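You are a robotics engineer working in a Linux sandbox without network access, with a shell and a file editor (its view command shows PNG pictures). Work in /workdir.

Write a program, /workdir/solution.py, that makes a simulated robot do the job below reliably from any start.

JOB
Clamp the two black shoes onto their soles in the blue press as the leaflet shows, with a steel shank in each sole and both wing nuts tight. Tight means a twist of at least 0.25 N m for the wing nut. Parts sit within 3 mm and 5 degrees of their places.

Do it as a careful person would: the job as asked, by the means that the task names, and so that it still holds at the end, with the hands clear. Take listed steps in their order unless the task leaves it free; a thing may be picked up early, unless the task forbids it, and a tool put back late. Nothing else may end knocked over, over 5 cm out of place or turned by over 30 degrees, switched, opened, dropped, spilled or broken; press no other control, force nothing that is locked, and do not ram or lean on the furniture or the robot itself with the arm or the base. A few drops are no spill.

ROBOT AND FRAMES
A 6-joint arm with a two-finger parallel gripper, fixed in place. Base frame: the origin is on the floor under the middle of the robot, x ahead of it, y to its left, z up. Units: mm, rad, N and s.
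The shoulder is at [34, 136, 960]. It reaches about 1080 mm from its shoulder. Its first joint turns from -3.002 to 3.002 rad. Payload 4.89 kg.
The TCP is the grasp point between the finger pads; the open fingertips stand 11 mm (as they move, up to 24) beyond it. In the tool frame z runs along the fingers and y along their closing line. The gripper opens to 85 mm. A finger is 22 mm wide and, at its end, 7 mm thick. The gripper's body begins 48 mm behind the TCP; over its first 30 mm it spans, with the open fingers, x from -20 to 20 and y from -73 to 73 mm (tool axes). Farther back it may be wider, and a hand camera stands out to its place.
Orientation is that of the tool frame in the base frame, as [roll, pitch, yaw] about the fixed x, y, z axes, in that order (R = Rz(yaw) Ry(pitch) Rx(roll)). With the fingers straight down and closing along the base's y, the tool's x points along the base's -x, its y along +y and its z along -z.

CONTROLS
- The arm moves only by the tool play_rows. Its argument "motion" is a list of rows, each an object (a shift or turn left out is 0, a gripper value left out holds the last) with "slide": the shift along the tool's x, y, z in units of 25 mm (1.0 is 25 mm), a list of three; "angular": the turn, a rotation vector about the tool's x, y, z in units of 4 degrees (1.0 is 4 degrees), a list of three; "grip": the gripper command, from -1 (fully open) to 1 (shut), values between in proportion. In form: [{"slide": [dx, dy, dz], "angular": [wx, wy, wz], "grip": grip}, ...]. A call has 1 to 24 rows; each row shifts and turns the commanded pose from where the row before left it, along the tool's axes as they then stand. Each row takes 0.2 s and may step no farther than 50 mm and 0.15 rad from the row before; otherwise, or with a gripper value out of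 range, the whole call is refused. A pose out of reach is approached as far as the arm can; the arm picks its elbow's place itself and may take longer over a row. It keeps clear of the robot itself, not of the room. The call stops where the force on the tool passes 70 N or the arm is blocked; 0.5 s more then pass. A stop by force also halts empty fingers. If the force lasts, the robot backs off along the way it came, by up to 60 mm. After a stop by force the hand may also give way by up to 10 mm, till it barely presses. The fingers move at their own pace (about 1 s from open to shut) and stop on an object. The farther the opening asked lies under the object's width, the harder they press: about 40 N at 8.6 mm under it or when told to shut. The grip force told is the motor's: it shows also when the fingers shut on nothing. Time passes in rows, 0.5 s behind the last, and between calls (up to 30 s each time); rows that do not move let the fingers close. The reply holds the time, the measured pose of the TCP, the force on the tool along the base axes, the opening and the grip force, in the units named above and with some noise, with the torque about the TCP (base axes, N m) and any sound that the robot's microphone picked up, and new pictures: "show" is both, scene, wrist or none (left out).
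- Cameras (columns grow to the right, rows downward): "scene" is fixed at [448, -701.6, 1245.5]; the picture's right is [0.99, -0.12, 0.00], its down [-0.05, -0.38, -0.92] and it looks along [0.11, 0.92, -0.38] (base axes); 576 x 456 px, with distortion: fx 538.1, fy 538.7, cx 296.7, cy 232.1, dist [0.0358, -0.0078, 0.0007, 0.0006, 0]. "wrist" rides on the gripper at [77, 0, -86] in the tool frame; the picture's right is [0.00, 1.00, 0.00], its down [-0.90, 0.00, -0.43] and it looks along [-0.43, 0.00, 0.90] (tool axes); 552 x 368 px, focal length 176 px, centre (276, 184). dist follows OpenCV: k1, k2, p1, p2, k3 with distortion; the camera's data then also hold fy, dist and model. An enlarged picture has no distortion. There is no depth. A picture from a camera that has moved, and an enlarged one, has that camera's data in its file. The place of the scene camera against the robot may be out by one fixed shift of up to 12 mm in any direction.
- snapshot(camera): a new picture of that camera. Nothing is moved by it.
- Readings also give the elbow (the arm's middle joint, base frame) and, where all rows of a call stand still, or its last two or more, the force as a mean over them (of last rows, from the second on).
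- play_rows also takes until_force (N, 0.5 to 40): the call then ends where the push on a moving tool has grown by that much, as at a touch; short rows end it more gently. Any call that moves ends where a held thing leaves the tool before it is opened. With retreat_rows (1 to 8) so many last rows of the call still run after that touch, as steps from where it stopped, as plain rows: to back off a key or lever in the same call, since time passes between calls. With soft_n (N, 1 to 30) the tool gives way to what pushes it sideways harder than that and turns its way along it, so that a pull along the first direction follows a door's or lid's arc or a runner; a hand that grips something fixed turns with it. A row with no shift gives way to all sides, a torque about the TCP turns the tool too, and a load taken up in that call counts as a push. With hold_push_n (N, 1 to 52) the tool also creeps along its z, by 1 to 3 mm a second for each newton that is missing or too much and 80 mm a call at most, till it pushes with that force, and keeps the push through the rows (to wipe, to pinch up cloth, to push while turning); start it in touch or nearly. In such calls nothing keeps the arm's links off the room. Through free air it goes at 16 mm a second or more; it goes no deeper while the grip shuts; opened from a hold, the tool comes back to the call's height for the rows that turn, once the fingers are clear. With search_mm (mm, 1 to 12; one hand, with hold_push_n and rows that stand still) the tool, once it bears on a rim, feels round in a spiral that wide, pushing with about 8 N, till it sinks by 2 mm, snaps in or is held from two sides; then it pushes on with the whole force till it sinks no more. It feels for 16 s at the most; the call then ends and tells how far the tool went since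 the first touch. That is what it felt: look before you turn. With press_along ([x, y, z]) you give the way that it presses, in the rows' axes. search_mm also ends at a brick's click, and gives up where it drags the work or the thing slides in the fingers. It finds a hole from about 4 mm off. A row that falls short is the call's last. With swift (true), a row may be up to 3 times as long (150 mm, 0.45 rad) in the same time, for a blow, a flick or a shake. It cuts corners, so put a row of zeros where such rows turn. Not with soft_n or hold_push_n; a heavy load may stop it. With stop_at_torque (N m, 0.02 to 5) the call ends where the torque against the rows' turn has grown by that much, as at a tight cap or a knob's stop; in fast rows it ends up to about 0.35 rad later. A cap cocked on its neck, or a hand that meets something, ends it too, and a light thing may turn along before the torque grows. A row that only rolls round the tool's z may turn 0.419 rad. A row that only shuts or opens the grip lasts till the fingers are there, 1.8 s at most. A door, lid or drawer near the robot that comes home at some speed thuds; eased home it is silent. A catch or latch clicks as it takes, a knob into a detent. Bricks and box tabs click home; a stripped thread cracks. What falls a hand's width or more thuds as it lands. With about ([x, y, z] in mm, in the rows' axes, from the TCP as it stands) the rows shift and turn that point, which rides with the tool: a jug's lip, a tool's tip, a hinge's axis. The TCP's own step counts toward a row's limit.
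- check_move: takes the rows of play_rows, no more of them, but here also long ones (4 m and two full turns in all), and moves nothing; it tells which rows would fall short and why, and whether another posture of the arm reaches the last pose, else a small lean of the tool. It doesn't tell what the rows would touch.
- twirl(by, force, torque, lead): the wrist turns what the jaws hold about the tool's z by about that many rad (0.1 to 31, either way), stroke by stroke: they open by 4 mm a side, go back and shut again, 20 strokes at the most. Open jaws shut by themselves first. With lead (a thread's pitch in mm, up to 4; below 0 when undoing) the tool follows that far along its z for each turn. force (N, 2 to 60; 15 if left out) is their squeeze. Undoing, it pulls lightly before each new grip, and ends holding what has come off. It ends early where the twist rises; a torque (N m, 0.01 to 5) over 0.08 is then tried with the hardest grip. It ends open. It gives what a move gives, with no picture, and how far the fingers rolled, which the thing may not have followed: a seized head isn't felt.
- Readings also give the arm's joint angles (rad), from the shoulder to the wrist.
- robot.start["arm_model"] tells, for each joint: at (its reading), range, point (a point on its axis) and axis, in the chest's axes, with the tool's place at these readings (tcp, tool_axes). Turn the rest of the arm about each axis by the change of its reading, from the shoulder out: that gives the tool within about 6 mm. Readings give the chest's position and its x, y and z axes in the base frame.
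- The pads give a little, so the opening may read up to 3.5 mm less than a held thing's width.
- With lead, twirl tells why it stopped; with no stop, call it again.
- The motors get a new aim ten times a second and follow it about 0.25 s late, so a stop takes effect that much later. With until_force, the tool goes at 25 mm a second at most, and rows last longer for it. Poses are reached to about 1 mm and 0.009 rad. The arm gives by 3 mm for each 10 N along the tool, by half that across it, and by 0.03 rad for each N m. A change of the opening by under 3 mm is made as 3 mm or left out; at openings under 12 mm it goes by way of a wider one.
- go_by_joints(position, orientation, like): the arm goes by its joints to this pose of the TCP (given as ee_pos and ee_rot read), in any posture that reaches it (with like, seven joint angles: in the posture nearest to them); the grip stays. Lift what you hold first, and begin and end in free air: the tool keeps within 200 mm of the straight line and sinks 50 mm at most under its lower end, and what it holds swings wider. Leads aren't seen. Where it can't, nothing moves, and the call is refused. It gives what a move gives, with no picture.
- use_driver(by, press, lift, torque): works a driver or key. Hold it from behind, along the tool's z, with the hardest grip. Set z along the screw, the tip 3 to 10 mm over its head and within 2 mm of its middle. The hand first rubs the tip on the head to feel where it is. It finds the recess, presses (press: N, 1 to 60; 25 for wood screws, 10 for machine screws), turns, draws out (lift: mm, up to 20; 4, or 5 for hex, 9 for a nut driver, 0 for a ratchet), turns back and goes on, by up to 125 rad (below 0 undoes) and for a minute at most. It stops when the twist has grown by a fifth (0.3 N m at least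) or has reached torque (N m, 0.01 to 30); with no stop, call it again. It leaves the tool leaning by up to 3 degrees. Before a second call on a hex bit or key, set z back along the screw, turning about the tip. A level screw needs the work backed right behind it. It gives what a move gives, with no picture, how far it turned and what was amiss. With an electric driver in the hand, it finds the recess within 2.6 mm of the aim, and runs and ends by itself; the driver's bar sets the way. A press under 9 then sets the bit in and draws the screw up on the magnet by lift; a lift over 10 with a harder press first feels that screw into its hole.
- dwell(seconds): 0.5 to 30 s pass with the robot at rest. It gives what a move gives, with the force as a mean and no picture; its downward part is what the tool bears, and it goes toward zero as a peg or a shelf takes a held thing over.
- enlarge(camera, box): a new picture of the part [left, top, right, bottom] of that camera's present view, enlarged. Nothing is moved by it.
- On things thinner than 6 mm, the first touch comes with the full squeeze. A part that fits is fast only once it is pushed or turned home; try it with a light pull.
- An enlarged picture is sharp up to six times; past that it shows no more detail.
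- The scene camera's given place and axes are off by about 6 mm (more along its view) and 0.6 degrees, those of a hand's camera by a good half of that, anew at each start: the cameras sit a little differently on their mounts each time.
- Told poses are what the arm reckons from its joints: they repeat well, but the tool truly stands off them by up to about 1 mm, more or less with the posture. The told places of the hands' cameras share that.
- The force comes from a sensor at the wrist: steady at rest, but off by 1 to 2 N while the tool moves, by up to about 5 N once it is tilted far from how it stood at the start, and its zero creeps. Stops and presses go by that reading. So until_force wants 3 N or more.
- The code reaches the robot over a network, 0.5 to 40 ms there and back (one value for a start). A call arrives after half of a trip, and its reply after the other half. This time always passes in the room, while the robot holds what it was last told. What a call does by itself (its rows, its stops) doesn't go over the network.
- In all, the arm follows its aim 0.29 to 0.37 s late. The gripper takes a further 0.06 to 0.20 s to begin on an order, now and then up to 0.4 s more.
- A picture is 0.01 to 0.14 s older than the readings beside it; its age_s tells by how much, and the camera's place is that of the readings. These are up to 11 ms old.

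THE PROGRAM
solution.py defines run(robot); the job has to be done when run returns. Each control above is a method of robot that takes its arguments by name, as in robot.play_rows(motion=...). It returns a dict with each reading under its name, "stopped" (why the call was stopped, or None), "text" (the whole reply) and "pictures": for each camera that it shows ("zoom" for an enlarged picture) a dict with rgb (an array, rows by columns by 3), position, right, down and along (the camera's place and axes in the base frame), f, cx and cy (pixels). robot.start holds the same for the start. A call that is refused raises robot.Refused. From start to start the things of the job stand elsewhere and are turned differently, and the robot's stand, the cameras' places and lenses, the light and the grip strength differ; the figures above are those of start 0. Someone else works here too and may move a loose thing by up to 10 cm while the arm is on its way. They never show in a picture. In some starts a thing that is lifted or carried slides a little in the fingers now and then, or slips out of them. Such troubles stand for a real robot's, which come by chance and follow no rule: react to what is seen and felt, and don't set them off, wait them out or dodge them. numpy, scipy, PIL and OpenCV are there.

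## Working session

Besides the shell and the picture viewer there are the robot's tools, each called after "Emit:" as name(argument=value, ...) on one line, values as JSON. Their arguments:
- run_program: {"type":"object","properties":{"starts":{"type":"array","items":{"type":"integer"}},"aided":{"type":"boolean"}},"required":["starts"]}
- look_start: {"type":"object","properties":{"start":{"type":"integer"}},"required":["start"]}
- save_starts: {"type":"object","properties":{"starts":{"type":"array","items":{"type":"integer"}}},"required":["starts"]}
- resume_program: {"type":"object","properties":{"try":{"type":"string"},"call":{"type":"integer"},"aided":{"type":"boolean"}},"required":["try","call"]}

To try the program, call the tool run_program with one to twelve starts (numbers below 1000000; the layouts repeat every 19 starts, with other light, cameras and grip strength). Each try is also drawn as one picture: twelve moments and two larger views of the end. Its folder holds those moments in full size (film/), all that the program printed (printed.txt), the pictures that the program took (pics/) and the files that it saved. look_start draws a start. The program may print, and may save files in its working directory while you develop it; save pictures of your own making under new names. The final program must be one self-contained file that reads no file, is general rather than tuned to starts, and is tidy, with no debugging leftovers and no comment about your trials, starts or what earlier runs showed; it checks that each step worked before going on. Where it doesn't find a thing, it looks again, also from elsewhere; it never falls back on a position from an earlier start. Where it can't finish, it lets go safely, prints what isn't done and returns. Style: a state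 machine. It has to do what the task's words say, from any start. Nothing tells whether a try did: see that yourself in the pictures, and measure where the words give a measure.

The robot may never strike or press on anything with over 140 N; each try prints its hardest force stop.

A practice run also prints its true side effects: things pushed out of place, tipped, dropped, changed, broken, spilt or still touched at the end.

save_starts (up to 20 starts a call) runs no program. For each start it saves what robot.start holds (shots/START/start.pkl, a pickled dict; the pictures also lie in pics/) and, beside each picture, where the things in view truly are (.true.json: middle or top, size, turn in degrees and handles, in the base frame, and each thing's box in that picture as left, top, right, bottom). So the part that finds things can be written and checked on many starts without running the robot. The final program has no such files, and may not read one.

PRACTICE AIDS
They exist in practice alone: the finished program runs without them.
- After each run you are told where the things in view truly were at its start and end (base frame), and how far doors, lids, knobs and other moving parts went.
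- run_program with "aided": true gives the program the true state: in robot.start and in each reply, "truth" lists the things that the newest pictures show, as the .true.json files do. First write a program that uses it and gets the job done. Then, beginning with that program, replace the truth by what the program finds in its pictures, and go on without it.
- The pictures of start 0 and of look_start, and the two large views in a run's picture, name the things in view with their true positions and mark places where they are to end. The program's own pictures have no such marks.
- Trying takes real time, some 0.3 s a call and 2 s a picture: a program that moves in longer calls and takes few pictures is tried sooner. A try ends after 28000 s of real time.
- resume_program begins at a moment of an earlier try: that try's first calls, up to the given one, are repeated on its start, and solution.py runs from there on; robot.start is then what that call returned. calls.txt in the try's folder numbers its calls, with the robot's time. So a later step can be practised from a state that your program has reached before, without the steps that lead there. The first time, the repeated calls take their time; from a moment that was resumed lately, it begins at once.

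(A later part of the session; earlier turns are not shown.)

```bash
cd /workdir; cat src/e_vision.py src/f_bench.py
```

```text
# ---------------------------------------------------------------- seeing

OPPONENT = np.array([[0.33, 0.33, 0.33], [0.7, -0.7, 0.0], [0.35, 0.35, -0.7]], np.float32)


def sample(image, pixels, smooth=cv2.INTER_LINEAR):
    """The image's values at an array of pixel positions; zero outside."""
    pixels = np.asarray(pixels, np.float32)
    grid = np.clip(pixels.reshape(-1, pixels.shape[-2], 2), -99, 9999)
    return cv2.remap(image, grid, None, smooth).reshape(pixels.shape[:-1] + image.shape[2:])


def edge_field(rgb, blur):
    """The squared colour gradient, as a vector at twice the gradient's angle."""
    colour = cv2.GaussianBlur(rgb @ OPPONENT.T, (0, 0), blur)
    gx = cv2.Scharr(colour, -1, 1, 0, scale=1 / 32)
    gy = cv2.Scharr(colour, -1, 0, 1, scale=1 / 32)
    return np.dstack([(gx * gx - gy * gy).sum(axis=2), (2 * gx * gy).sum(axis=2)])


def faint_level(rgb):
    """The squared gradient at which an edge counts half."""
    return (1.2 + 0.018 * cv2.GaussianBlur(rgb.mean(axis=2), (0, 0), 3)) ** 2


def tint_of(levels):
    return levels[..., :2] - levels[..., 1:]


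def doubled(normals):
    x, y = normals[..., 0], normals[..., 1]
    return np.stack([x * x - y * y, 2 * x * y], axis=-1)


def told_pose(picture):
    pose = shift(*picture["position"])
    axes = np.c_[picture["right"], picture["down"], picture["along"]]
    pose[:3, :3] = Rotation.from_matrix(axes).as_matrix()
    return pose


class View:
    """A picture with its camera's pose, and the things that may hide others in it."""

    def __init__(self, picture, pose, white=(0.0, 0.0), blockers=()):
        self.rgb = np.asarray(picture["rgb"], np.float32)
        self.size = np.array(self.rgb.shape[1::-1])
        self.focal = picture["f"]
        self.centre = np.array([picture["cx"], picture["cy"]]) - 0.5
        self.pose, self.white, self.blockers = pose, np.array(white), blockers
        self.levels = np.log(cv2.GaussianBlur(self.rgb, (0, 0), 0.8) + 6)
        self.likeness, self.plan, self.hits = map(functools.cache, (self.likeness, self.plan, self.hits))
        self.field = edge_field(self.rgb, 0.6)
        self.faint = faint_level(self.rgb)

    @property
    def eye(self):
        return self.pose[:3, 3]

    def likeness(self, tints, grown=1):
        """For each pixel, from 0 to 1, how well it fits one of the colours, with sheen and glare."""
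        best = np.full(self.faint.shape, 0.0 if tints else 1.0, np.float32)
        sheens = [0.72 * np.array(tint) for tint in tints if max(tint) > 0.5]
        for tint in [*tints, *sheens]:
            red, green = self.white + tint
            expected = np.minimum(self.levels[..., 2:] + np.float32([red + green, green, 0]), np.log(259))
            error = tint_of(self.levels - expected) / ([0.04, 0.06] + 0.1 * np.abs(tint))
            best = np.maximum(best, np.exp(-0.5 * np.sum(error ** 2, axis=2)), dtype=np.float32)
        return cv2.dilate(np.minimum(1.5 * best, 1), np.ones((grown, grown)))

    def plan(self, cell):
        """The part of the bench that lies well in view."""
        corners = self.on_level(rectangle(0, self.size[0], 0, self.size[1]), 0)[:, :2]
        low = np.max([corners.min(axis=0), self.eye[:2] - [360, 230], [BENCH_FRONT - 10, -680]], axis=0)
        high = np.min([corners.max(axis=0), self.eye[:2] + [360, 230], [BENCH_BACK, BENCH_SIDE]], axis=0)
        return Plan(self, low, np.maximum(high, low + 50), cell)

    def hits(self, kind):
        """Rough scores and poses for things of that kind."""
        plan, likeness = self.plan(kind.cell), self.likeness(kind.shape.tints)
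        return [(score * (0.4 + 0.6 * sample(likeness, self.project(apply(pose, kind.shape.skin))).mean()), pose)
                for posture in kind.postures for score, pose in plan.candidates(kind.shape, posture, kind.period)[:20]]

    def colour_match(self, shape, pose, others):
        """How well each point of the thing's skin that shows has its colours."""
        skin = apply(pose, shape.skin)
        return sample(self.likeness(shape.tints), self.project(skin))[self.shows(skin, others)]

    def pixels(self, local):
        return local[..., :2] / np.maximum(local[..., 2:], 1) * self.focal + self.centre

    def project(self, points):
        return self.pixels(apply(inv(self.pose), points))

    def on_level(self, pixels, z):
        rays = np.c_[(pixels - self.centre) / self.focal, np.ones(len(pixels))] @ self.pose[:3, :3].T
        return self.eye + rays * (z - self.eye[2]) / np.minimum(rays[:, 2:], -0.2)

    def shows(self, points, others=()):
        pixels = self.project(points)
        shown = np.all((pixels > 3) & (pixels < self.size - 4), axis=1)
        rays = unit(points - self.eye)
        for shape, pose in [*self.blockers, *others]:
            back, toward = inv(pose), apply(pose, shape.ball[0]) - self.eye
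            near = shown & (toward @ toward - (rays @ toward) ** 2 < shape.ball[1] ** 2)
            if shape.hiding and near.any():
                shown[near] = ~shape.hides(apply(back, self.eye), apply(back, points[near]), -0.3)
        return shown

    def edges_of(self, shape, pose, others=()):
        edges, outline = shape.seen_from(apply(inv(pose), self.eye))
        shown = self.shows(apply(pose, edges[:, 0]), others)
        return edges[shown], outline[shown]

    def trace(self, edges, in_camera):
        """Where the edges lie in the picture, and their normals there."""
        pixels = self.pixels(apply(in_camera, edges[:, 0]))
        tangents = unit(self.pixels(apply(in_camera, edges[:, 0] + edges[:, 1])) - pixels)
        return pixels, tangents[:, ::-1] * [1, -1]

    def crossings(self, pixels, normals, reach, tints=()):
        """Offsets along the normals at which the picture has edges, their strengths, and
        from 0 to 1 how credible each is as an edge of a thing of these colours."""
        steps = np.arange(-np.ceil(reach) - 1, np.ceil(reach) + 1.1, 0.5)
        spots = pixels[:, None] + steps[:, None] * normals[:, None]
        power = np.maximum(np.einsum("nkj,nj->nk", sample(self.field, spots, cv2.INTER_CUBIC), doubled(normals)), 0)
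        before, here, after = power[:, :-2], power[:, 1:-1], power[:, 2:]
        offsets = steps[1:-1] + 0.25 * np.clip((after - before) / (2 * here - before - after + 1e-6), -1, 1)
        peaks = here * (here > before) * (here >= after) / np.maximum(sample(self.faint, pixels), 1)[:, None]
        credit = peaks / (1 + peaks) * (0.3 + 0.7 * sample(self.likeness(tints, 5), spots[:, 1:-1]))
        best = np.argsort(-peaks * credit, axis=1)[:, :4]
        return [np.take_along_axis(values, best, 1) for values in (offsets, np.sqrt(peaks), credit)]


def match_edges(sights, place, spread, reach, start=None, tints=()):
    """Finds the parameters at which model edges lie on the pictures' edges.

    sights is a list of (view, edges); place(parameters) gives the model's pose in each view's
    camera; spread is the expected size of each parameter, and reach how far (mm) to look.
    Returns the parameters and, for each view, how well each edge point is borne out."""
    spread = np.asarray(spread, float)
    free = np.flatnonzero(spread)
    values = np.zeros(len(spread)) if start is None else np.array(start, float)
    support = []
    for share in (1, 0.7, 0.5, 0.3, 0.15, 0, 0):
        poses = place(values)
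        varied = [place(values + 1e-3 * spread * (np.arange(len(spread)) == k)) for k in free]
        blocks = []
        for index, (view, edges) in enumerate(sights):
            pixels, normals = view.trace(edges, poses[index])
            scale = view.focal / max(np.linalg.norm(apply(poses[index], edges[:, 0].mean(axis=0))), 1)
            width = max(0.8, 0.25 * scale, min(0.5 * reach * scale * share, 20))
            slopes = [np.sum((view.pixels(apply(v[index], edges[:, 0])) - pixels) * normals, axis=1)
                      for v in varied]
            offsets, strengths, credit = view.crossings(pixels, normals, 2.5 * width, tints)
            blocks.append((1e3 * np.array(slopes).T / width, offsets / width, strengths, credit))
        slopes, offsets, strengths, credit = map(np.concatenate, zip(*blocks))
        appeal = credit * np.sqrt(strengths)
        step = np.zeros(len(free))
        for _ in range(4):
            weights = appeal * np.exp(-0.5 * (offsets - (slopes @ step)[:, None]) ** 2)
            weights /= weights.sum(axis=1, keepdims=True) + 0.3
            weights *= min(1.0, 40.0 * len(sights) / len(weights))
            normal = (slopes.T * weights.sum(axis=1)) @ slopes + 0.25 * np.eye(len(free))
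            pull = slopes.T @ (weights * offsets).sum(axis=1) - 0.25 * values[free] / spread[free]
            step = np.linalg.solve(normal, pull)
        values[free] += step * spread[free]
        near = np.exp(-0.25 * (offsets - (slopes @ step)[:, None]) ** 2)
        borne = (near * credit).max(axis=1)
        support = np.split(borne, np.cumsum([len(edges) for _, edges in sights])[:-1])
    return values, support


def spread_of(xy, z, tilt, yaw):
    return np.r_[xy, xy, z, np.radians([tilt, tilt, yaw])]


def align(shape, pose, views, spread, reach, others=(), frame=None, start=None):
    """Refines a pose in the views. Returns it with a score from 0 to 1.

    The spread holds along and about the axes of the frame: by default the bench's, at the thing."""
    frame = shift(*pose[:3, 3]) if frame is None else frame
    in_frame = inv(frame) @ pose
    delta, score = np.zeros(6) if start is None else start, 0.0

    def moved(values):
        return frame @ shift(*values[:3]) @ spin(values[3:]) @ in_frame

    for distance in (reach, min(reach, 1.0)):
        sights = [(view, *view.edges_of(shape, moved(delta), others)) for view in views]
        sights = [sight for sight in sights if len(sight[1]) >= 12]
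        if not sights:
            return pose, 0.0
        cameras = [inv(view.pose) for view, _, _ in sights]
        delta, support = match_edges([sight[:2] for sight in sights], lambda values: cameras @ moved(values),
                                     spread, distance, delta, shape.tints)
        weights = np.where(np.concatenate([outline for _, _, outline in sights]), 1.0, 0.5)
        score = np.concatenate(support) @ weights / (weights.sum() + 3)
    return moved(delta), score


class Plan:
    """A view redrawn as if taken straight down, for finding things anywhere in it.

    For each of a set of edge directions it holds how strong such an edge is near each cell."""

    DIRECTIONS, TILE = 12, 40

    def __init__(self, view, low, high, cell):
        self.view, self.cell, self.low = view, cell, np.array(low, float)
        xs, ys = (np.arange(a, b, cell / 2) for a, b in zip(low, high))
        points = np.dstack([*np.meshgrid(xs, ys), np.zeros((len(ys), len(xs)))])
        pixels = view.project(points)
        rgb = sample(cv2.GaussianBlur(view.rgb, (0, 0), 0.2 * cell * view.focal / view.eye[2]), pixels)
        inside = np.all((pixels > 1) & (pixels < view.size - 2), axis=2).astype(np.uint8)
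        field = edge_field(rgb, 0.6) * cv2.erode(inside, np.ones((5, 5)))[..., None]
        power = np.linalg.norm(field, axis=2) + 1e-6
        strength = power / (power + 2 * faint_level(rgb) + 0.5 * cv2.blur(power, (13, 13)))
        maps = []
        for angle in np.arange(self.DIRECTIONS) * 2 * np.pi / self.DIRECTIONS:
            agreement = np.maximum(field @ np.float32([np.cos(angle), np.sin(angle)]) / power, 0) ** 4
            near = cv2.GaussianBlur(cv2.dilate(strength * agreement, np.ones((3, 3))), (0, 0), 0.9)
            maps.append((255 * near[::2, ::2]).astype(np.uint8))
        self.border = int(260 / cell)
        maps = np.pad(maps, ((0, 0), *[(self.border, self.border + self.TILE)] * 2))
        self.windows = np.lib.stride_tricks.sliding_window_view(maps, (self.TILE, self.TILE), (1, 2))
        self.tiles = [(x, y) for y in range(0, len(ys) // 2, self.TILE) for x in range(0, len(xs) // 2, self.TILE)
                      if inside[2 * y:2 * (y + self.TILE), 2 * x:2 * (x + self.TILE)].mean() > 0.1]

    def candidates(self, shape, posture, period):
        """Scores and poses at which the shape, lying in that posture, may be."""
        edges = shape.edges @ posture[:3, :3].T
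        edges[:, 0] += posture[:3, 3]
        order = np.random.default_rng(0).permutation(len(edges))
        edges, creased = edges[order], shape.creased[order]
        radius = np.linalg.norm(edges[:, 0, :2], axis=1).max()
        yaws = np.arange(0, max(period, 1), np.degrees(1.8 * self.cell / radius))
        turns = Rotation.from_euler("z", yaws[:, None], degrees=True).as_matrix()
        eye = self.view.eye
        shrink = 1 - np.median(edges[creased, 0, 2]) / eye[2]
        found = []
        for tile in self.tiles:
            middle = self.low + (np.array(tile) + self.TILE // 2) * self.cell
            origin = np.r_[eye[:2] + (middle - eye[:2]) * shrink, 0]
            eyes = (eye - origin) @ turns
            facing = [eyes @ edges[:, k].T > np.sum(edges[:, k] * edges[:, 0], axis=1) for k in (2, 3)]
            shown = (facing[0] != facing[1]) | (facing[0] & creased)
            picked = np.argsort(~shown, axis=1, kind="stable")[:, :min(96, shown.sum(axis=1).min())]
            ends = [(edges[picked, 0] + k * edges[picked, 1]) @ turns.transpose(0, 2, 1) + origin - eye
                    for k in (0, 1)]
            start, end = (eye[:2] - rays[..., :2] * eye[2] / rays[..., 2:] for rays in ends)
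            angles = np.arctan2(*(end - start).transpose(2, 0, 1)) * -1
            direction = np.round(angles * self.DIRECTIONS / np.pi).astype(int) % self.DIRECTIONS
            cells = np.round((start - self.low) / self.cell).astype(int) + self.border - self.TILE // 2
            cells = np.clip(cells, 0, np.array(self.windows.shape[2:0:-1]) - 1)
            scores = self.windows[direction, cells[..., 1], cells[..., 0]].sum(axis=1, dtype=np.uint16)
            best = scores.max(axis=0)
            peaks = np.argwhere(best == cv2.dilate(best, np.ones((5, 5))))
            for y, x in peaks[np.argsort(best[tuple(peaks.T)])[-4:]]:
                place = origin[:2] + (np.array([x, y]) - self.TILE // 2) * self.cell * shrink
                found.append((best[y, x] / 255 / picked.shape[1],
                              flat(*place, 0, yaws[scores[:, y, x].argmax()]) @ posture))
        return sorted(found, key=lambda hit: -hit[0])


def find_press(view, low, high):
    """The press's pose on a bench top near the level 0, and its score."""
    hits = Plan(view, low, high, 4).candidates(PRESS, np.eye(4), 360)
    fits = [align(PRESS, pose, [view], spread_of(10, 10, 0.01, 4), 10) for _, pose in hits[:5]]
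    return max(fits, key=lambda fit: fit[1], default=(None, 0.0))


def calibrate(pictures, tools, mount, press):
    """Fits the camera's pose on the tool and the press's pose to pictures of the press and
    the open fingers, taken at these tool poses. Returns both and the worst picture's score."""
    count = len(pictures)
    views = [View(picture, tool @ mount) for picture, tool in zip(pictures, tools)]
    sights = [(view, view.edges_of(PRESS, press)[0]) for view in views]
    sights += [(view, finger_edges()) for view in views]
    spread = np.r_[spread_of(4, 4, 0.4, 0.4), spread_of(10, 10, 0, 2), [0.3] * 3 * count]

    def place(values):
        camera = nudged(mount, values[:6])
        slack = values[12:].reshape(count, 3)
        return [inv(shift(*off) @ tool @ camera) @ nudged(press, values[6:12])
                for off, tool in zip(slack, tools)] + [inv(camera)] * count

    values = None
    for used, reach in ((count, 16), (count, 4), (2 * count, 5), (2 * count, 1)):
        values, support = match_edges(sights[:used], place, spread, reach, values)
    return nudged(mount, values[:6]), nudged(press, values[6:12]), min(np.mean(s) for s in support)


# ---------------------------------------------------------------- what lies on the bench

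SEEN, SEEN_AGAIN = 0.5, 0.38


def best_fit(fits):
    return max(fits, key=lambda fit: fit[1], default=(None, 0.0))


class Kind:
    """A kind of loose thing and the postures in which it can lie.

    It looks the same after a turn by period about its z; cell is the size of its details, and
    wobble how many degrees it may lean out of a posture."""

    def __init__(self, name, shape, postures=(np.eye(4),), period=360, cell=4.0, wobble=1.0, side=0):
        self.name, self.shape, self.side = name, shape, side
        self.postures, self.period, self.cell, self.wobble = postures, period, cell, wobble

    def fit(self, pose, views, others, reach, wobble=0.3):
        """The pose refined in the nearest views, and a score for its edges and colours."""
        views = [view for view in views if view.shows(apply(pose, self.shape.skin)).mean() > 0.3]
        views = sorted(views, key=lambda view: np.linalg.norm(view.eye - pose[:3, 3]))[:3]
        yaw = np.degrees(reach / self.shape.ball[1]) if self.period else 0
        pose, score = align(self.shape, pose, views, spread_of(reach, reach, wobble, yaw), reach, others)
        matches = [view.colour_match(self.shape, pose, others) for view in views]
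        in_sight = max(map(len, matches), default=0) / len(self.shape.skin)
        if in_sight == 0:
            return pose, 0.0
        return pose, score * min(1.0, 0.4 + 1.2 * in_sight) * min(1.0, 0.55 + 0.5 * np.concatenate(matches).mean())

    def settle(self, pose, views, others):
        """Refines a pose that is nearly right; it stays level unless it is seen to lean."""
        leaning, leaning_score = self.fit(pose, views, others, 2, max(1.5, self.wobble / 2))
        up = max((leaning[:3, :3] @ posture[2, :3] for posture in self.postures), key=lambda axis: axis[2])
        if up[2] > np.cos(np.radians(1 + self.wobble)):
            level, score = self.fit(nudged(leaning, np.r_[0, 0, 0, np.cross(up, EZ)]), views, others, 1.5, 0)
            if score > leaning_score - 0.03:
                return level, score
        return leaning, leaning_score

    def polish(self, pose, views, others, either_way=False):
        """The best fit from several heights and leans around a pose."""
        starts = [shift(z=z) @ pose for z in (0, -5, 5)] + [pose @ turn(EZ, 180)] * either_way
        pose, score = best_fit(self.fit(start, views, others, 4) for start in starts)
        leans = [0 * EX, *(sign * pose[:3, axis] for sign in (1, -1) for axis in range(3) if abs(pose[2, axis]) < 0.7)]
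        leaning, leaning_score = best_fit(
            self.fit(nudged(pose, np.r_[0, 0, 0, np.radians(1.3 * self.wobble) * lean]), views, others, 3, self.wobble)
            for lean in (leans if self.wobble > 3 else leans[:1]))
        return (leaning, leaning_score) if leaning_score > score + 0.012 else (pose, score)

    def search(self, views, others):
        """The likeliest pose anywhere in the views, and its score."""
        def taken(pose):
            skin = apply(pose, self.shape.skin)
            return any(np.mean(shape.distance(apply(inv(at), skin)) < (5 if shape is self.shape else -4)) > 0.4
                       for shape, at in others)

        tried = []
        for _, pose in sorted((hit for view in views for hit in view.hits(self)), key=lambda hit: -hit[0]):
            if len(tried) < 10 and not any(self.offset(pose, other) < 4 for other in tried) and not taken(pose):
                tried.append(pose)
        fits = [self.fit(pose, views, others, 6) for pose in tried]
        fits = sorted((fit for fit in fits if not taken(fit[0])), key=lambda fit: -fit[1])
        return best_fit(self.polish(pose, views, others, self.period == 360) for pose, score in fits[:2] if score > 0.3)

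    def resting(self, pose):
        """The posture nearest to the pose, on the bench top."""
        posture = max(self.postures, key=lambda posture: pose[2, :3] @ posture[2, :3])
        return shift(z=-apply(posture, self.shape.points)[:, 2].min()) @ posture

    def twins(self, pose):
        """The poses in which the thing looks the same as in this one."""
        return [pose @ turn(EZ, yaw) for yaw in range(0, 360, self.period or 30)]

    def offset(self, a, b):
        return np.linalg.norm(apply(a, self.shape.skin) - apply(b, self.shape.skin), axis=1).mean()


BEAM = Kind("beam", beam_shape(), [shift(z=9)], 180)
SHOES = {side: Kind("shoe", shoe_shape(side), side=side) for side in (1, -1)}
SOLES = {side: Kind("sole", sole_shape(side), side=side) for side in (1, -1)}
BOARD, REST = Kind("board", board_shape()), Kind("rest", rest_shape(), cell=2.5)
SHANK = Kind("shank", shank_shape(), [shift(z=2), shift(z=18)], 180, 2.5)
WASHER = Kind("washer", washer_shape(), [shift(z=2), shift(z=18)], 0, 2.5)
NUT = Kind("wing nut", nut_shape(), [shift(z=2)], 180, 1.5, 6.0)
SADDLE = Kind("saddle", saddle_shape(),
              [shift(z=13) @ turn(EX, 90), shift(z=13) @ turn(EX, -90), shift(z=37),
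               shift(z=18) @ turn(EY, -10.7), shift(z=31) @ turn(EX, 180)], 360, 2.5, 6.0)
ON_BENCH = [BEAM, *SHOES.values(), *SOLES.values(), BOARD, BOARD, SHANK, SHANK, WASHER, WASHER,
            NUT, NUT, SADDLE, SADDLE, REST, REST]
```

```bash
cd /workdir; cat src/g_plan.py src/i_job.py
```

```text
# ---------------------------------------------------------------- planning

STAND_OFF, TRAVEL_HEIGHT = 70.0, 80.0
# Grasps that cost this much serve only to bring a thing to where it can be taken better.
MAKESHIFT = 100.0
# Places along a left sole or shoe with nearly parallel sides: x, the middle's y, and the sides' yaw.
WAIST = ((-15, 3.7, 0.5), (-22, 3.4, 2.0), (-34, 2.8, 3.0), (-48, 1.4, 4.0), (-64, 0.1, 1.5), (-78, 0, 0))


class Grasp:
    """A tool pose in a thing's frame, at which the fingers end at the given tip."""

    def __init__(self, cost, width, spare, tip, yaw=0.0, pitch=0.0, posture=np.eye(4)):
        self.cost, self.width, self.opening = cost + abs(pitch) / 8, width, round(width + 2 * spare)
        corner = shift(z=11 * abs(np.sin(np.radians(pitch))))
        self.pose = inv(posture) @ corner @ hand(*tip, yaw, pitch) @ shift(z=-fingertip(width))


@functools.cache
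def grasps_for(kind):
    """The ways to take a thing of that kind, the best first."""
    side, ends, grasps = kind.side, (0, 180), []
    if kind.name == "sole":
        for (x, y, skew), yaw, pitch in itertools.product(WAIST, ends, (0, 12, 24, -18)):
            grasps.append(Grasp(MAKESHIFT * (yaw > 0) - x / 4, SOLE_WAIST, 5.5, (x, side * y, 2.0), yaw + side * skew, pitch))
    elif kind.name == "shoe":
        for (x, y, skew), yaw, pitch in itertools.product(WAIST[:4], ends, (0, 14, 28, -14, -28)):
            cost = MAKESHIFT * (yaw > 0) + 1.5 * abs(x - 0.3 * pitch + 16)
            grasps.append(Grasp(cost, 50, 7, (x, side * y, 13), yaw + side * skew, pitch))
    elif kind is SHANK:
        for x, yaw, z in itertools.product((-25, -29, -10), ends, (-1.5, 0.3)):
            grasps.append(Grasp(abs(x + 25) / 10 + 50 * (z > 0), 12.6, 6, (x, 0, z), posture=turn(EZ, yaw)))
    elif kind is BEAM:
        for x, yaw, pitch in itertools.product((-5, -18, -30), ends, (0, 15)):
            grasps.append(Grasp(-x / 10, 28, 6, (x, 0, -6), 0, pitch, turn(EZ, yaw)))
    elif kind is WASHER:
        for yaw, z in itertools.product(range(0, 360, 30), (-3.5, 0.3)):
            grasps.append(Grasp(50 * (z > 0), 27, 6, (0, 0, z), yaw))
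    elif kind is NUT:
        for yaw, pitch in itertools.product(ends, (0, 15, -15, 30, -30)):
            grasps += [Grasp(MAKESHIFT * (pitch != 0) + 5 - spare, 20.6, spare, (0, 0, 1), yaw, pitch)
                       for spare in (5, 2.5) if abs(pitch) < 20]
            grasps += [Grasp(MAKESHIFT + 10, 4.2, 6, (x, 0, 12), yaw, pitch) for x in (12, -12) if abs(pitch) < 20]
            grasps.append(Grasp(MAKESHIFT + 15, 45, 4, (0, 0, 7), yaw + 90, pitch))
    elif kind is SADDLE:
        for x, yaw, pitch in itertools.product((14, 26, 2, 40, -15, 55, -45), ends, (0, 15, -15, 30, -30, 40, -40)):
            cost = ((x - 14) / 6) ** 2
            grasps.append(Grasp(cost, 23.8, 6, (x, 0, SADDLE_BAR_Z + 1), yaw, pitch))
            for posture in (turn(EX, 90), turn(EX, -90)):
                grasps.append(Grasp(cost, 15.8, 6, apply(posture, [x, 0, 23.1]) - 7 * EZ, yaw, pitch, posture))
    return sorted(grasps, key=lambda grasp: grasp.cost)


class Thing:
    """A loose thing, with its pose or, once it is lost, the spot at which it last was."""

    def __init__(self, kind):
        self.kind, self.shape, self.name = kind, kind.shape, kind.name
        self.pose = self.last_spot = None

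    def lose(self, pose):
        self.pose, self.last_spot = None, pose[:2, 3]


class Target:
    """Poses that are equally good to put a thing in.

    From the height entry on, the thing has to go straight down, and at the height drop it is let go.
    The marks are its points that have to be right; a tight fit may have to be felt for."""

    def __init__(self, poses, entry=3.0, drop=0.0, marks=None, tight=False, opening=None):
        self.poses, self.entry, self.drop = poses, entry, drop
        self.marks, self.tight, self.opening = marks, tight, opening


class Errand:
    """A thing, the grasp to take it with, and the pose of the target that it goes to."""

    def __init__(self, thing, grasp, target, goal):
        self.thing, self.grasp, self.target, self.goal = thing, grasp, target, goal


class Planner:
    """Knows where things are, and finds grasps and ways that keep clear of them."""

    def __init__(self, arm):
        self.arm = arm
        self.things = [Thing(kind) for kind in ON_BENCH]

    def obstacles(self, *but):
        return [(PRESS, np.eye(4)), (ROOM, np.eye(4)),
                *((thing.shape, thing.pose) for thing in self.things if thing.pose is not None and thing not in but)]

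    def hand_cost(self, tool, grasp, obstacles, opening=None):
        """How awkward it is to bring the hand to this pose and work the fingers there."""
        lean = 180 - tilt_of(tool)
        shut, opened = fingers_shape(round(grasp.width)), fingers_shape(opening or grasp.opening)
        if lean > 60 or apply(tool, shut.points)[:, 2].min() < 0 or apply(tool, PALM.points)[:, 2].min() < 8:
            return np.inf
        reach = self.arm.reach(tool)
        if reach is None or self.arm.reach(tool @ shift(z=-STAND_OFF)) is None:
            return np.inf
        room = min(clearance([(shut, tool), (opened, tool)], obstacles, 3) + 3,
                   clearance(reach[1], obstacles, 18) / 3)
        for back in (4, 25, 50):
            if room > 1:
                room = clearance([(opened, tool @ shift(z=-back))], obstacles, room)
        return (6 - room) ** 2 + lean / 15 + abs(reach[0]) / 2 if room > 1 else np.inf

    def errand(self, thing, target, grasp_limit=np.inf, without=None):
        """The least awkward errand that brings the thing to the target, or None."""
        obstacles, least, best = self.obstacles(thing, without), np.inf, None
        for grasp in grasps_for(thing.kind):
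            goals = [goal for goal in target.poses if tilt_of(goal @ grasp.pose) > 120]
            if grasp.cost >= min(least, grasp_limit) or not goals:
                continue
            taking = grasp.cost + self.hand_cost(thing.pose @ grasp.pose, grasp, obstacles)
            for goal in goals:
                if taking < least:
                    tool = shift(z=target.drop) @ goal @ grasp.pose
                    cost = taking + self.hand_cost(tool, grasp, obstacles, target.opening)
                    if cost < least:
                        least, best = cost, Errand(thing, grasp, target, goal)
        return best

    def free_spot(self, thing):
        """A target on the bench top, near the thing and with room all round."""
        obstacles, resting, spots = self.obstacles(), thing.kind.resting(thing.pose), []
        for x, y, yaw in itertools.product(range(-120, 121, 20), range(-500, 501, 20), range(0, 360, 90)):
            pose = flat(x, y, 0, yaw) @ resting
            if apply(pose, thing.shape.points)[:, 0].min() > BENCH_FRONT + 30:
                room = clearance([(thing.shape, pose)], obstacles, 35)
                spots.append((room - apart(pose, thing.pose)[0] / 40, room, pose))
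        spots.sort(key=lambda spot: -spot[0])
        return Target([pose for _, room, pose in spots[:12] if room > 6])

    def neighbours(self, thing, gap):
        """The loose things within the gap of this one, the nearest first."""
        gaps = [(clearance([(thing.shape, thing.pose)], [(other.shape, other.pose)], gap), other)
                for other in self.things if other is not thing and other.pose is not None and grasps_for(other.kind)]
        return [other for distance, other in sorted(gaps, key=lambda pair: pair[0]) if distance < gap]

    def loads_on(self, thing):
        """The loose things that lifting this one would take along."""
        return [other for other in self.neighbours(thing, 10)
                if any(clearance([(thing.shape, shift(z=z) @ thing.pose)], [(other.shape, other.pose)], 1) < -1.5
                       for z in range(6, 40, 4))]

    def way(self, goal, cargo, obstacles):
        """Poses that lead low and clear to the goal with the cargo, as shapes in the tool frame."""
        def room(pose, enough):
            return clearance([(PALM, pose), *((shape, pose @ at) for shape, at in cargo)], obstacles, enough)

        start = self.arm.aim
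        reach = self.arm.reach(goal)
        if reach is None:
            raise Retry("out of reach")
        winding = np.degrees(reach[0] - self.arm.angles[-1])
        inward = [shift(*np.clip(end[:2, 3], [-60, -400], [20, 400]) - end[:2, 3]) @ end for end in (start, goal)]
        middle = hand(*np.maximum((inward[0] + inward[1])[:3, 3] / 2, [-60, -400, 120]), heading_of(start) - winding / 2)
        routes = [[goal], [*inward, goal]] if abs(winding) < 150 else [[middle, goal]]
        routes.append([inward[0], middle, inward[1], goal])
        gaps = [(end, room(end, 19)) for end in (start, goal)]
        for margin, route in itertools.product((18, 8, 3), routes):
            poses, lifts = [start, *subdivide(start, route, 12, 0.1)], []
            for pose in poses:
                needed = min(margin, *(gap - 1 + sum(apart(pose, end)) / 6 for end, gap in gaps))
                lowest = min(apply(pose @ at, shape.points)[:, 2].min() for shape, at in cargo)
                heights = np.arange(max(0, TRAVEL_HEIGHT - lowest), 300, 8)
                lifts.append(next((z for z in heights if room(shift(z=z) @ pose, needed) >= needed), np.inf))
            if max(lifts) < np.inf:
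                stations = arched(poses, lifts)
                if self.followable(stations, obstacles):
                    return corners_of(stations)
        raise Retry("no clear way")

    def followable(self, stations, obstacles):
        last = self.arm.angles[-1]
        for pose in stations[::-2][::-1]:
            reach = self.arm.reach(pose)
            if reach is None or abs(reach[0] - last) > 1.5 or clearance(reach[1][1:], obstacles, 1) < 1:
                return False
            last = reach[0]
        return True


def arched(poses, lifts):
    """A way from the first pose to the last that rises and sinks once, and lifts each pose enough."""
    heights = np.array([pose[2, 3] for pose in poses])
    needed = heights + np.max([lifts, lifts[1:] + [0], [0] + lifts[:-1]], axis=0)
    index = np.arange(len(poses))
    top = np.sort(ConvexHull(np.r_[np.c_[index, needed], [[0, -999], [index[-1], -999]]]).vertices)[:-2]
    arch = np.interp(index, top, needed[top])
    return poses[:1] + [shift(z=z) @ pose for z, pose in zip(arch - heights, poses)] + poses[-1:]


def corners_of(poses):
    steps = np.array([difference(a, b) for a, b in zip(poses, poses[1:])])
    bends = np.abs(np.diff(steps, axis=0)).max(axis=1) > 0.005
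    return [*itertools.compress(poses[1:], bends), poses[-1]]


# ---------------------------------------------------------------- the job

SIDES = {1: "left ", -1: "right ", 0: ""}
# The leaflet's steps, each a kind of thing and the side of the press that it goes to.
STEPS = [(SOLES[1], 1), (SOLES[-1], -1), (SHANK, 1), (SHANK, -1), (SHOES[1], 1), (SHOES[-1], -1),
         (SADDLE, 1), (SADDLE, -1), (BEAM, 0), (WASHER, 1), (WASHER, -1), (NUT, 1), (NUT, -1)]
MOST_TROUBLES = 12

State = enum.Enum("State", "CALIBRATE SEARCH CHOOSE FETCH PLACE CHECK SCREW TIGHTEN RECOVER FINISH DONE")


class Job:
    """The state machine. Each state is a method that returns the next state."""

    def __init__(self, robot):
        self.robot, self.worker = robot, Worker(robot)
        self.arm, self.planner, self.things = self.worker.arm, self.worker.planner, self.worker.things
        self.placed, self.tight = {}, set()
        self.errand = self.step = None
        self.troubles = self.searches = 0

    def run(self):
        state = State.CALIBRATE
        while state is not State.DONE:
            try:
                state = getattr(self, state.name.lower())()
            except (Retry, self.robot.Refused) as trouble:
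                print(f"{state.name}: {str(trouble)[:70]}")
                self.troubles += 1
                state = State.RECOVER if self.troubles < MOST_TROUBLES else State.FINISH

    # ---- states

    def calibrate(self):
        self.worker.find_bench()
        return State.SEARCH

    def search(self):
        """Looks for the missing things: first where they last were, then all over the bench."""
        missing = [thing for thing in self.things if thing.pose is None]
        spots = [thing.last_spot for thing in missing if thing.last_spot is not None]
        if spots:
            x, y = np.clip(spots[0], [-60, -400], [80, 400])
            stations = [hand(x, y + aside, 260) for aside in (-70, 70)]
        else:
            stations = [hand(45, y, 275) for y in range(-450, 451, 150)]
            self.searches += 1
        for thing in missing:
            thing.last_spot = None
        self.worker.search(missing, stations)
        if spots and any(thing.pose is None for thing in missing):
            return State.SEARCH
        return State.CHOOSE

    def choose(self):
        """Plans the leaflet's next step, or an errand that makes it possible."""
        step = next((step for step in STEPS if step not in self.placed), None)
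        if step is None:
            return State.TIGHTEN
        target = self.target_of(*step)
        spare = [thing for thing in self.things if thing.kind is step[0] and thing not in self.placed.values()]
        if any(thing.pose is None for thing in spare):
            return State.SEARCH if self.searches < 3 else State.FINISH
        thing = min(spare, key=lambda thing: apart(thing.pose, target.poses[0])[0])
        self.errand = self.plan(thing, target)
        self.step = step if self.errand.target is target else None
        return State.FETCH

    def fetch(self):
        self.worker.take(self.errand.thing, self.errand.grasp)
        return State.PLACE

    def place(self):
        errand = self.errand
        self.worker.set_down(errand.target, errand.goal)
        if self.step and errand.thing.kind is NUT:
            return State.SCREW
        self.worker.let_go(errand.target.opening)
        return State.CHECK

    def check(self):
        """Looks whether the thing that was let go sits in its place."""
        thing, goal = self.errand.thing, self.errand.goal
        if self.errand.target.opening:
            goal = flat(*apply(goal, [0, 0, 23])[:2], REST_TOP - SADDLE_BAR_Z, yaw_of(goal))
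            rest = min(self.rests(), key=lambda rest: apart(rest.pose, goal)[0])
            goal[:2, 3] = rest.pose[:2, 3]
        thing.pose = goal
        views = [self.worker.look_at(thing.shape, goal)]
        if self.step:
            views.append(self.worker.look_aside(thing))
        self.worker.measure(thing, views, rough=True)
        if self.step:
            distance = apart(thing.pose, goal)[0]
            angle = tilt_of(thing.pose) if thing.kind is WASHER else apart(thing.pose, goal)[1]
            if distance > 2.2 or angle > (1.5 if thing.kind is SHANK else 3.5):
                raise Retry(f"the {thing.name} sits {distance:.1f} mm and {angle:.1f} degrees off")
            self.placed[self.step] = thing
        return State.CHOOSE

    def screw(self):
        nut, seat = self.errand.thing, self.seat(self.step[1])
        self.worker.start_thread(seat)
        nut.pose, self.worker.held = self.arm.pose @ self.worker.in_hand, None
        self.placed[self.step] = nut
        self.worker.run_down(nut, seat)
        return State.CHOOSE

    def tighten(self):
        for side in (-1, 1, -1):
            borne = self.worker.tighten(self.placed[NUT, side], self.seat(side))
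            print(f"the {SIDES[side]}wing nut bears {borne:.2f} N m")
            if borne < TIGHT_TORQUE:
                raise Retry("a wing nut is not tight")
            self.tight.add(side)
        return State.FINISH

    def recover(self):
        """Puts back what the hand holds, and draws the hand clear."""
        worker = self.worker
        self.arm.rest()
        worker.check_hold()
        if worker.held:
            worker.put_back()
        else:
            self.arm.move(self.arm.aim @ shift(z=-30), step=8)
        return State.SEARCH if any(thing.last_spot is not None for thing in self.things) else State.CHOOSE

    def finish(self):
        self.arm.move(shift(z=max(0, 300 - self.arm.aim[2, 3])) @ self.arm.aim)
        undone = [f"the {SIDES[side]}{kind.name} is not in place" for kind, side in STEPS if (kind, side) not in self.placed]
        undone += [f"the {SIDES[side]}wing nut is not tight" for side in (1, -1) if side not in self.tight]
        print("Not done: " + "; ".join(undone[:1]) if undone else "Done.")
        return State.DONE

    # ---- what goes where

    def loose(self):
        return [thing for thing in self.things if thing.pose is not None and thing not in self.placed.values()]

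    def rests(self):
        return [thing for thing in self.loose() if thing.kind is REST]

    def seat(self, side):
        return shift(STUD_X, side * STUD_Y, COLLAR_TOP + 20.5)

    def target_of(self, kind, side):
        if kind.name == "sole":
            return Target([shift(0, side * SOLE_Y, PAD_TOP)], GUIDE_HEIGHT)
        if kind is SHANK or kind.name == "shoe":
            sole = self.placed[SOLES[side], side].pose
            sole = flat(*sole[:2, 3], PAD_TOP, yaw_of(sole))
            if kind is SHANK:
                return Target(kind.twins(sole @ shift(*RECESS * [1, side, 1])), 6, drop=5)
            return Target([sole @ shift(z=SOLE_FLOOR)], 7)
        if kind is SADDLE:
            hole = apply(self.placed[SHOES[side], side].pose, LAST_HOLE)
            return Target([shift(*hole - [SADDLE_PIN_X, 0, SADDLE_BAR_Z])], 18,
                          marks=[[SADDLE_PIN_X, 0, 0]], tight=True)
        if kind is BEAM:
            return Target(kind.twins(flat(STUD_X, 0, COLLAR_TOP + 9.5, 90)), STUD_TOP - COLLAR_TOP, tight=True)
        if kind is WASHER:
            return Target(kind.twins(self.seat(side) @ shift(z=-2)), 17, drop=5, marks=[[0, 0, 0]], tight=True)
        return Target(kind.twins(flat(STUD_X, side * STUD_Y, STUD_TOP - 5, 90)), 5, marks=[[0, 0, 0]], tight=True)

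    def rolled_onto_rest(self, saddle):
        """A target from which a saddle, held on its side, rights itself on a free rest."""
        poses = []
        for rest, yaw, side in itertools.product(self.rests(), (0, 180), (1, -1)):
            edge = shift(0, side * 11.9, SADDLE_BAR_Z)
            pose = rest.pose @ flat(0, 0, REST_TOP - SADDLE_BAR_Z, yaw) @ edge @ turn(EX, -45 * side) @ inv(edge)
            upright = rest.pose @ flat(0, 0, REST_TOP - SADDLE_BAR_Z, yaw)
            if clearance([(saddle.shape, pose), (saddle.shape, upright)], self.planner.obstacles(saddle, rest), 4) >= 4:
                poses.append(pose)
        return Target(poses, opening=70)

    def plan(self, thing, target):
        """The errand that brings the thing to the target, or one that clears the way for it."""
        planner, loose = self.planner, self.loose()

        def options():
            loads = [other for other in planner.loads_on(thing) if other in loose]
            for load in loads:
                yield planner.errand(load, planner.free_spot(load))
            lying = thing.kind is SADDLE and tilt_of(thing.pose) > 45
            yield from cleared(self.rolled_onto_rest(thing) if lying else target, MAKESHIFT)
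            yield from cleared(planner.free_spot(thing), np.inf)

        def cleared(where, grasp_limit):
            yield planner.errand(thing, where, grasp_limit)
            for other in planner.neighbours(thing, 60):
                if other in loose and planner.errand(thing, where, grasp_limit, without=other):
                    yield planner.errand(other, planner.free_spot(other))

        errand = next(filter(None, options()), None)
        if errand is None:
            thing.lose(thing.pose)
            raise Retry(f"the {thing.name} cannot be taken as it lies")
        return errand


def run(robot):
    Job(robot).run()
```

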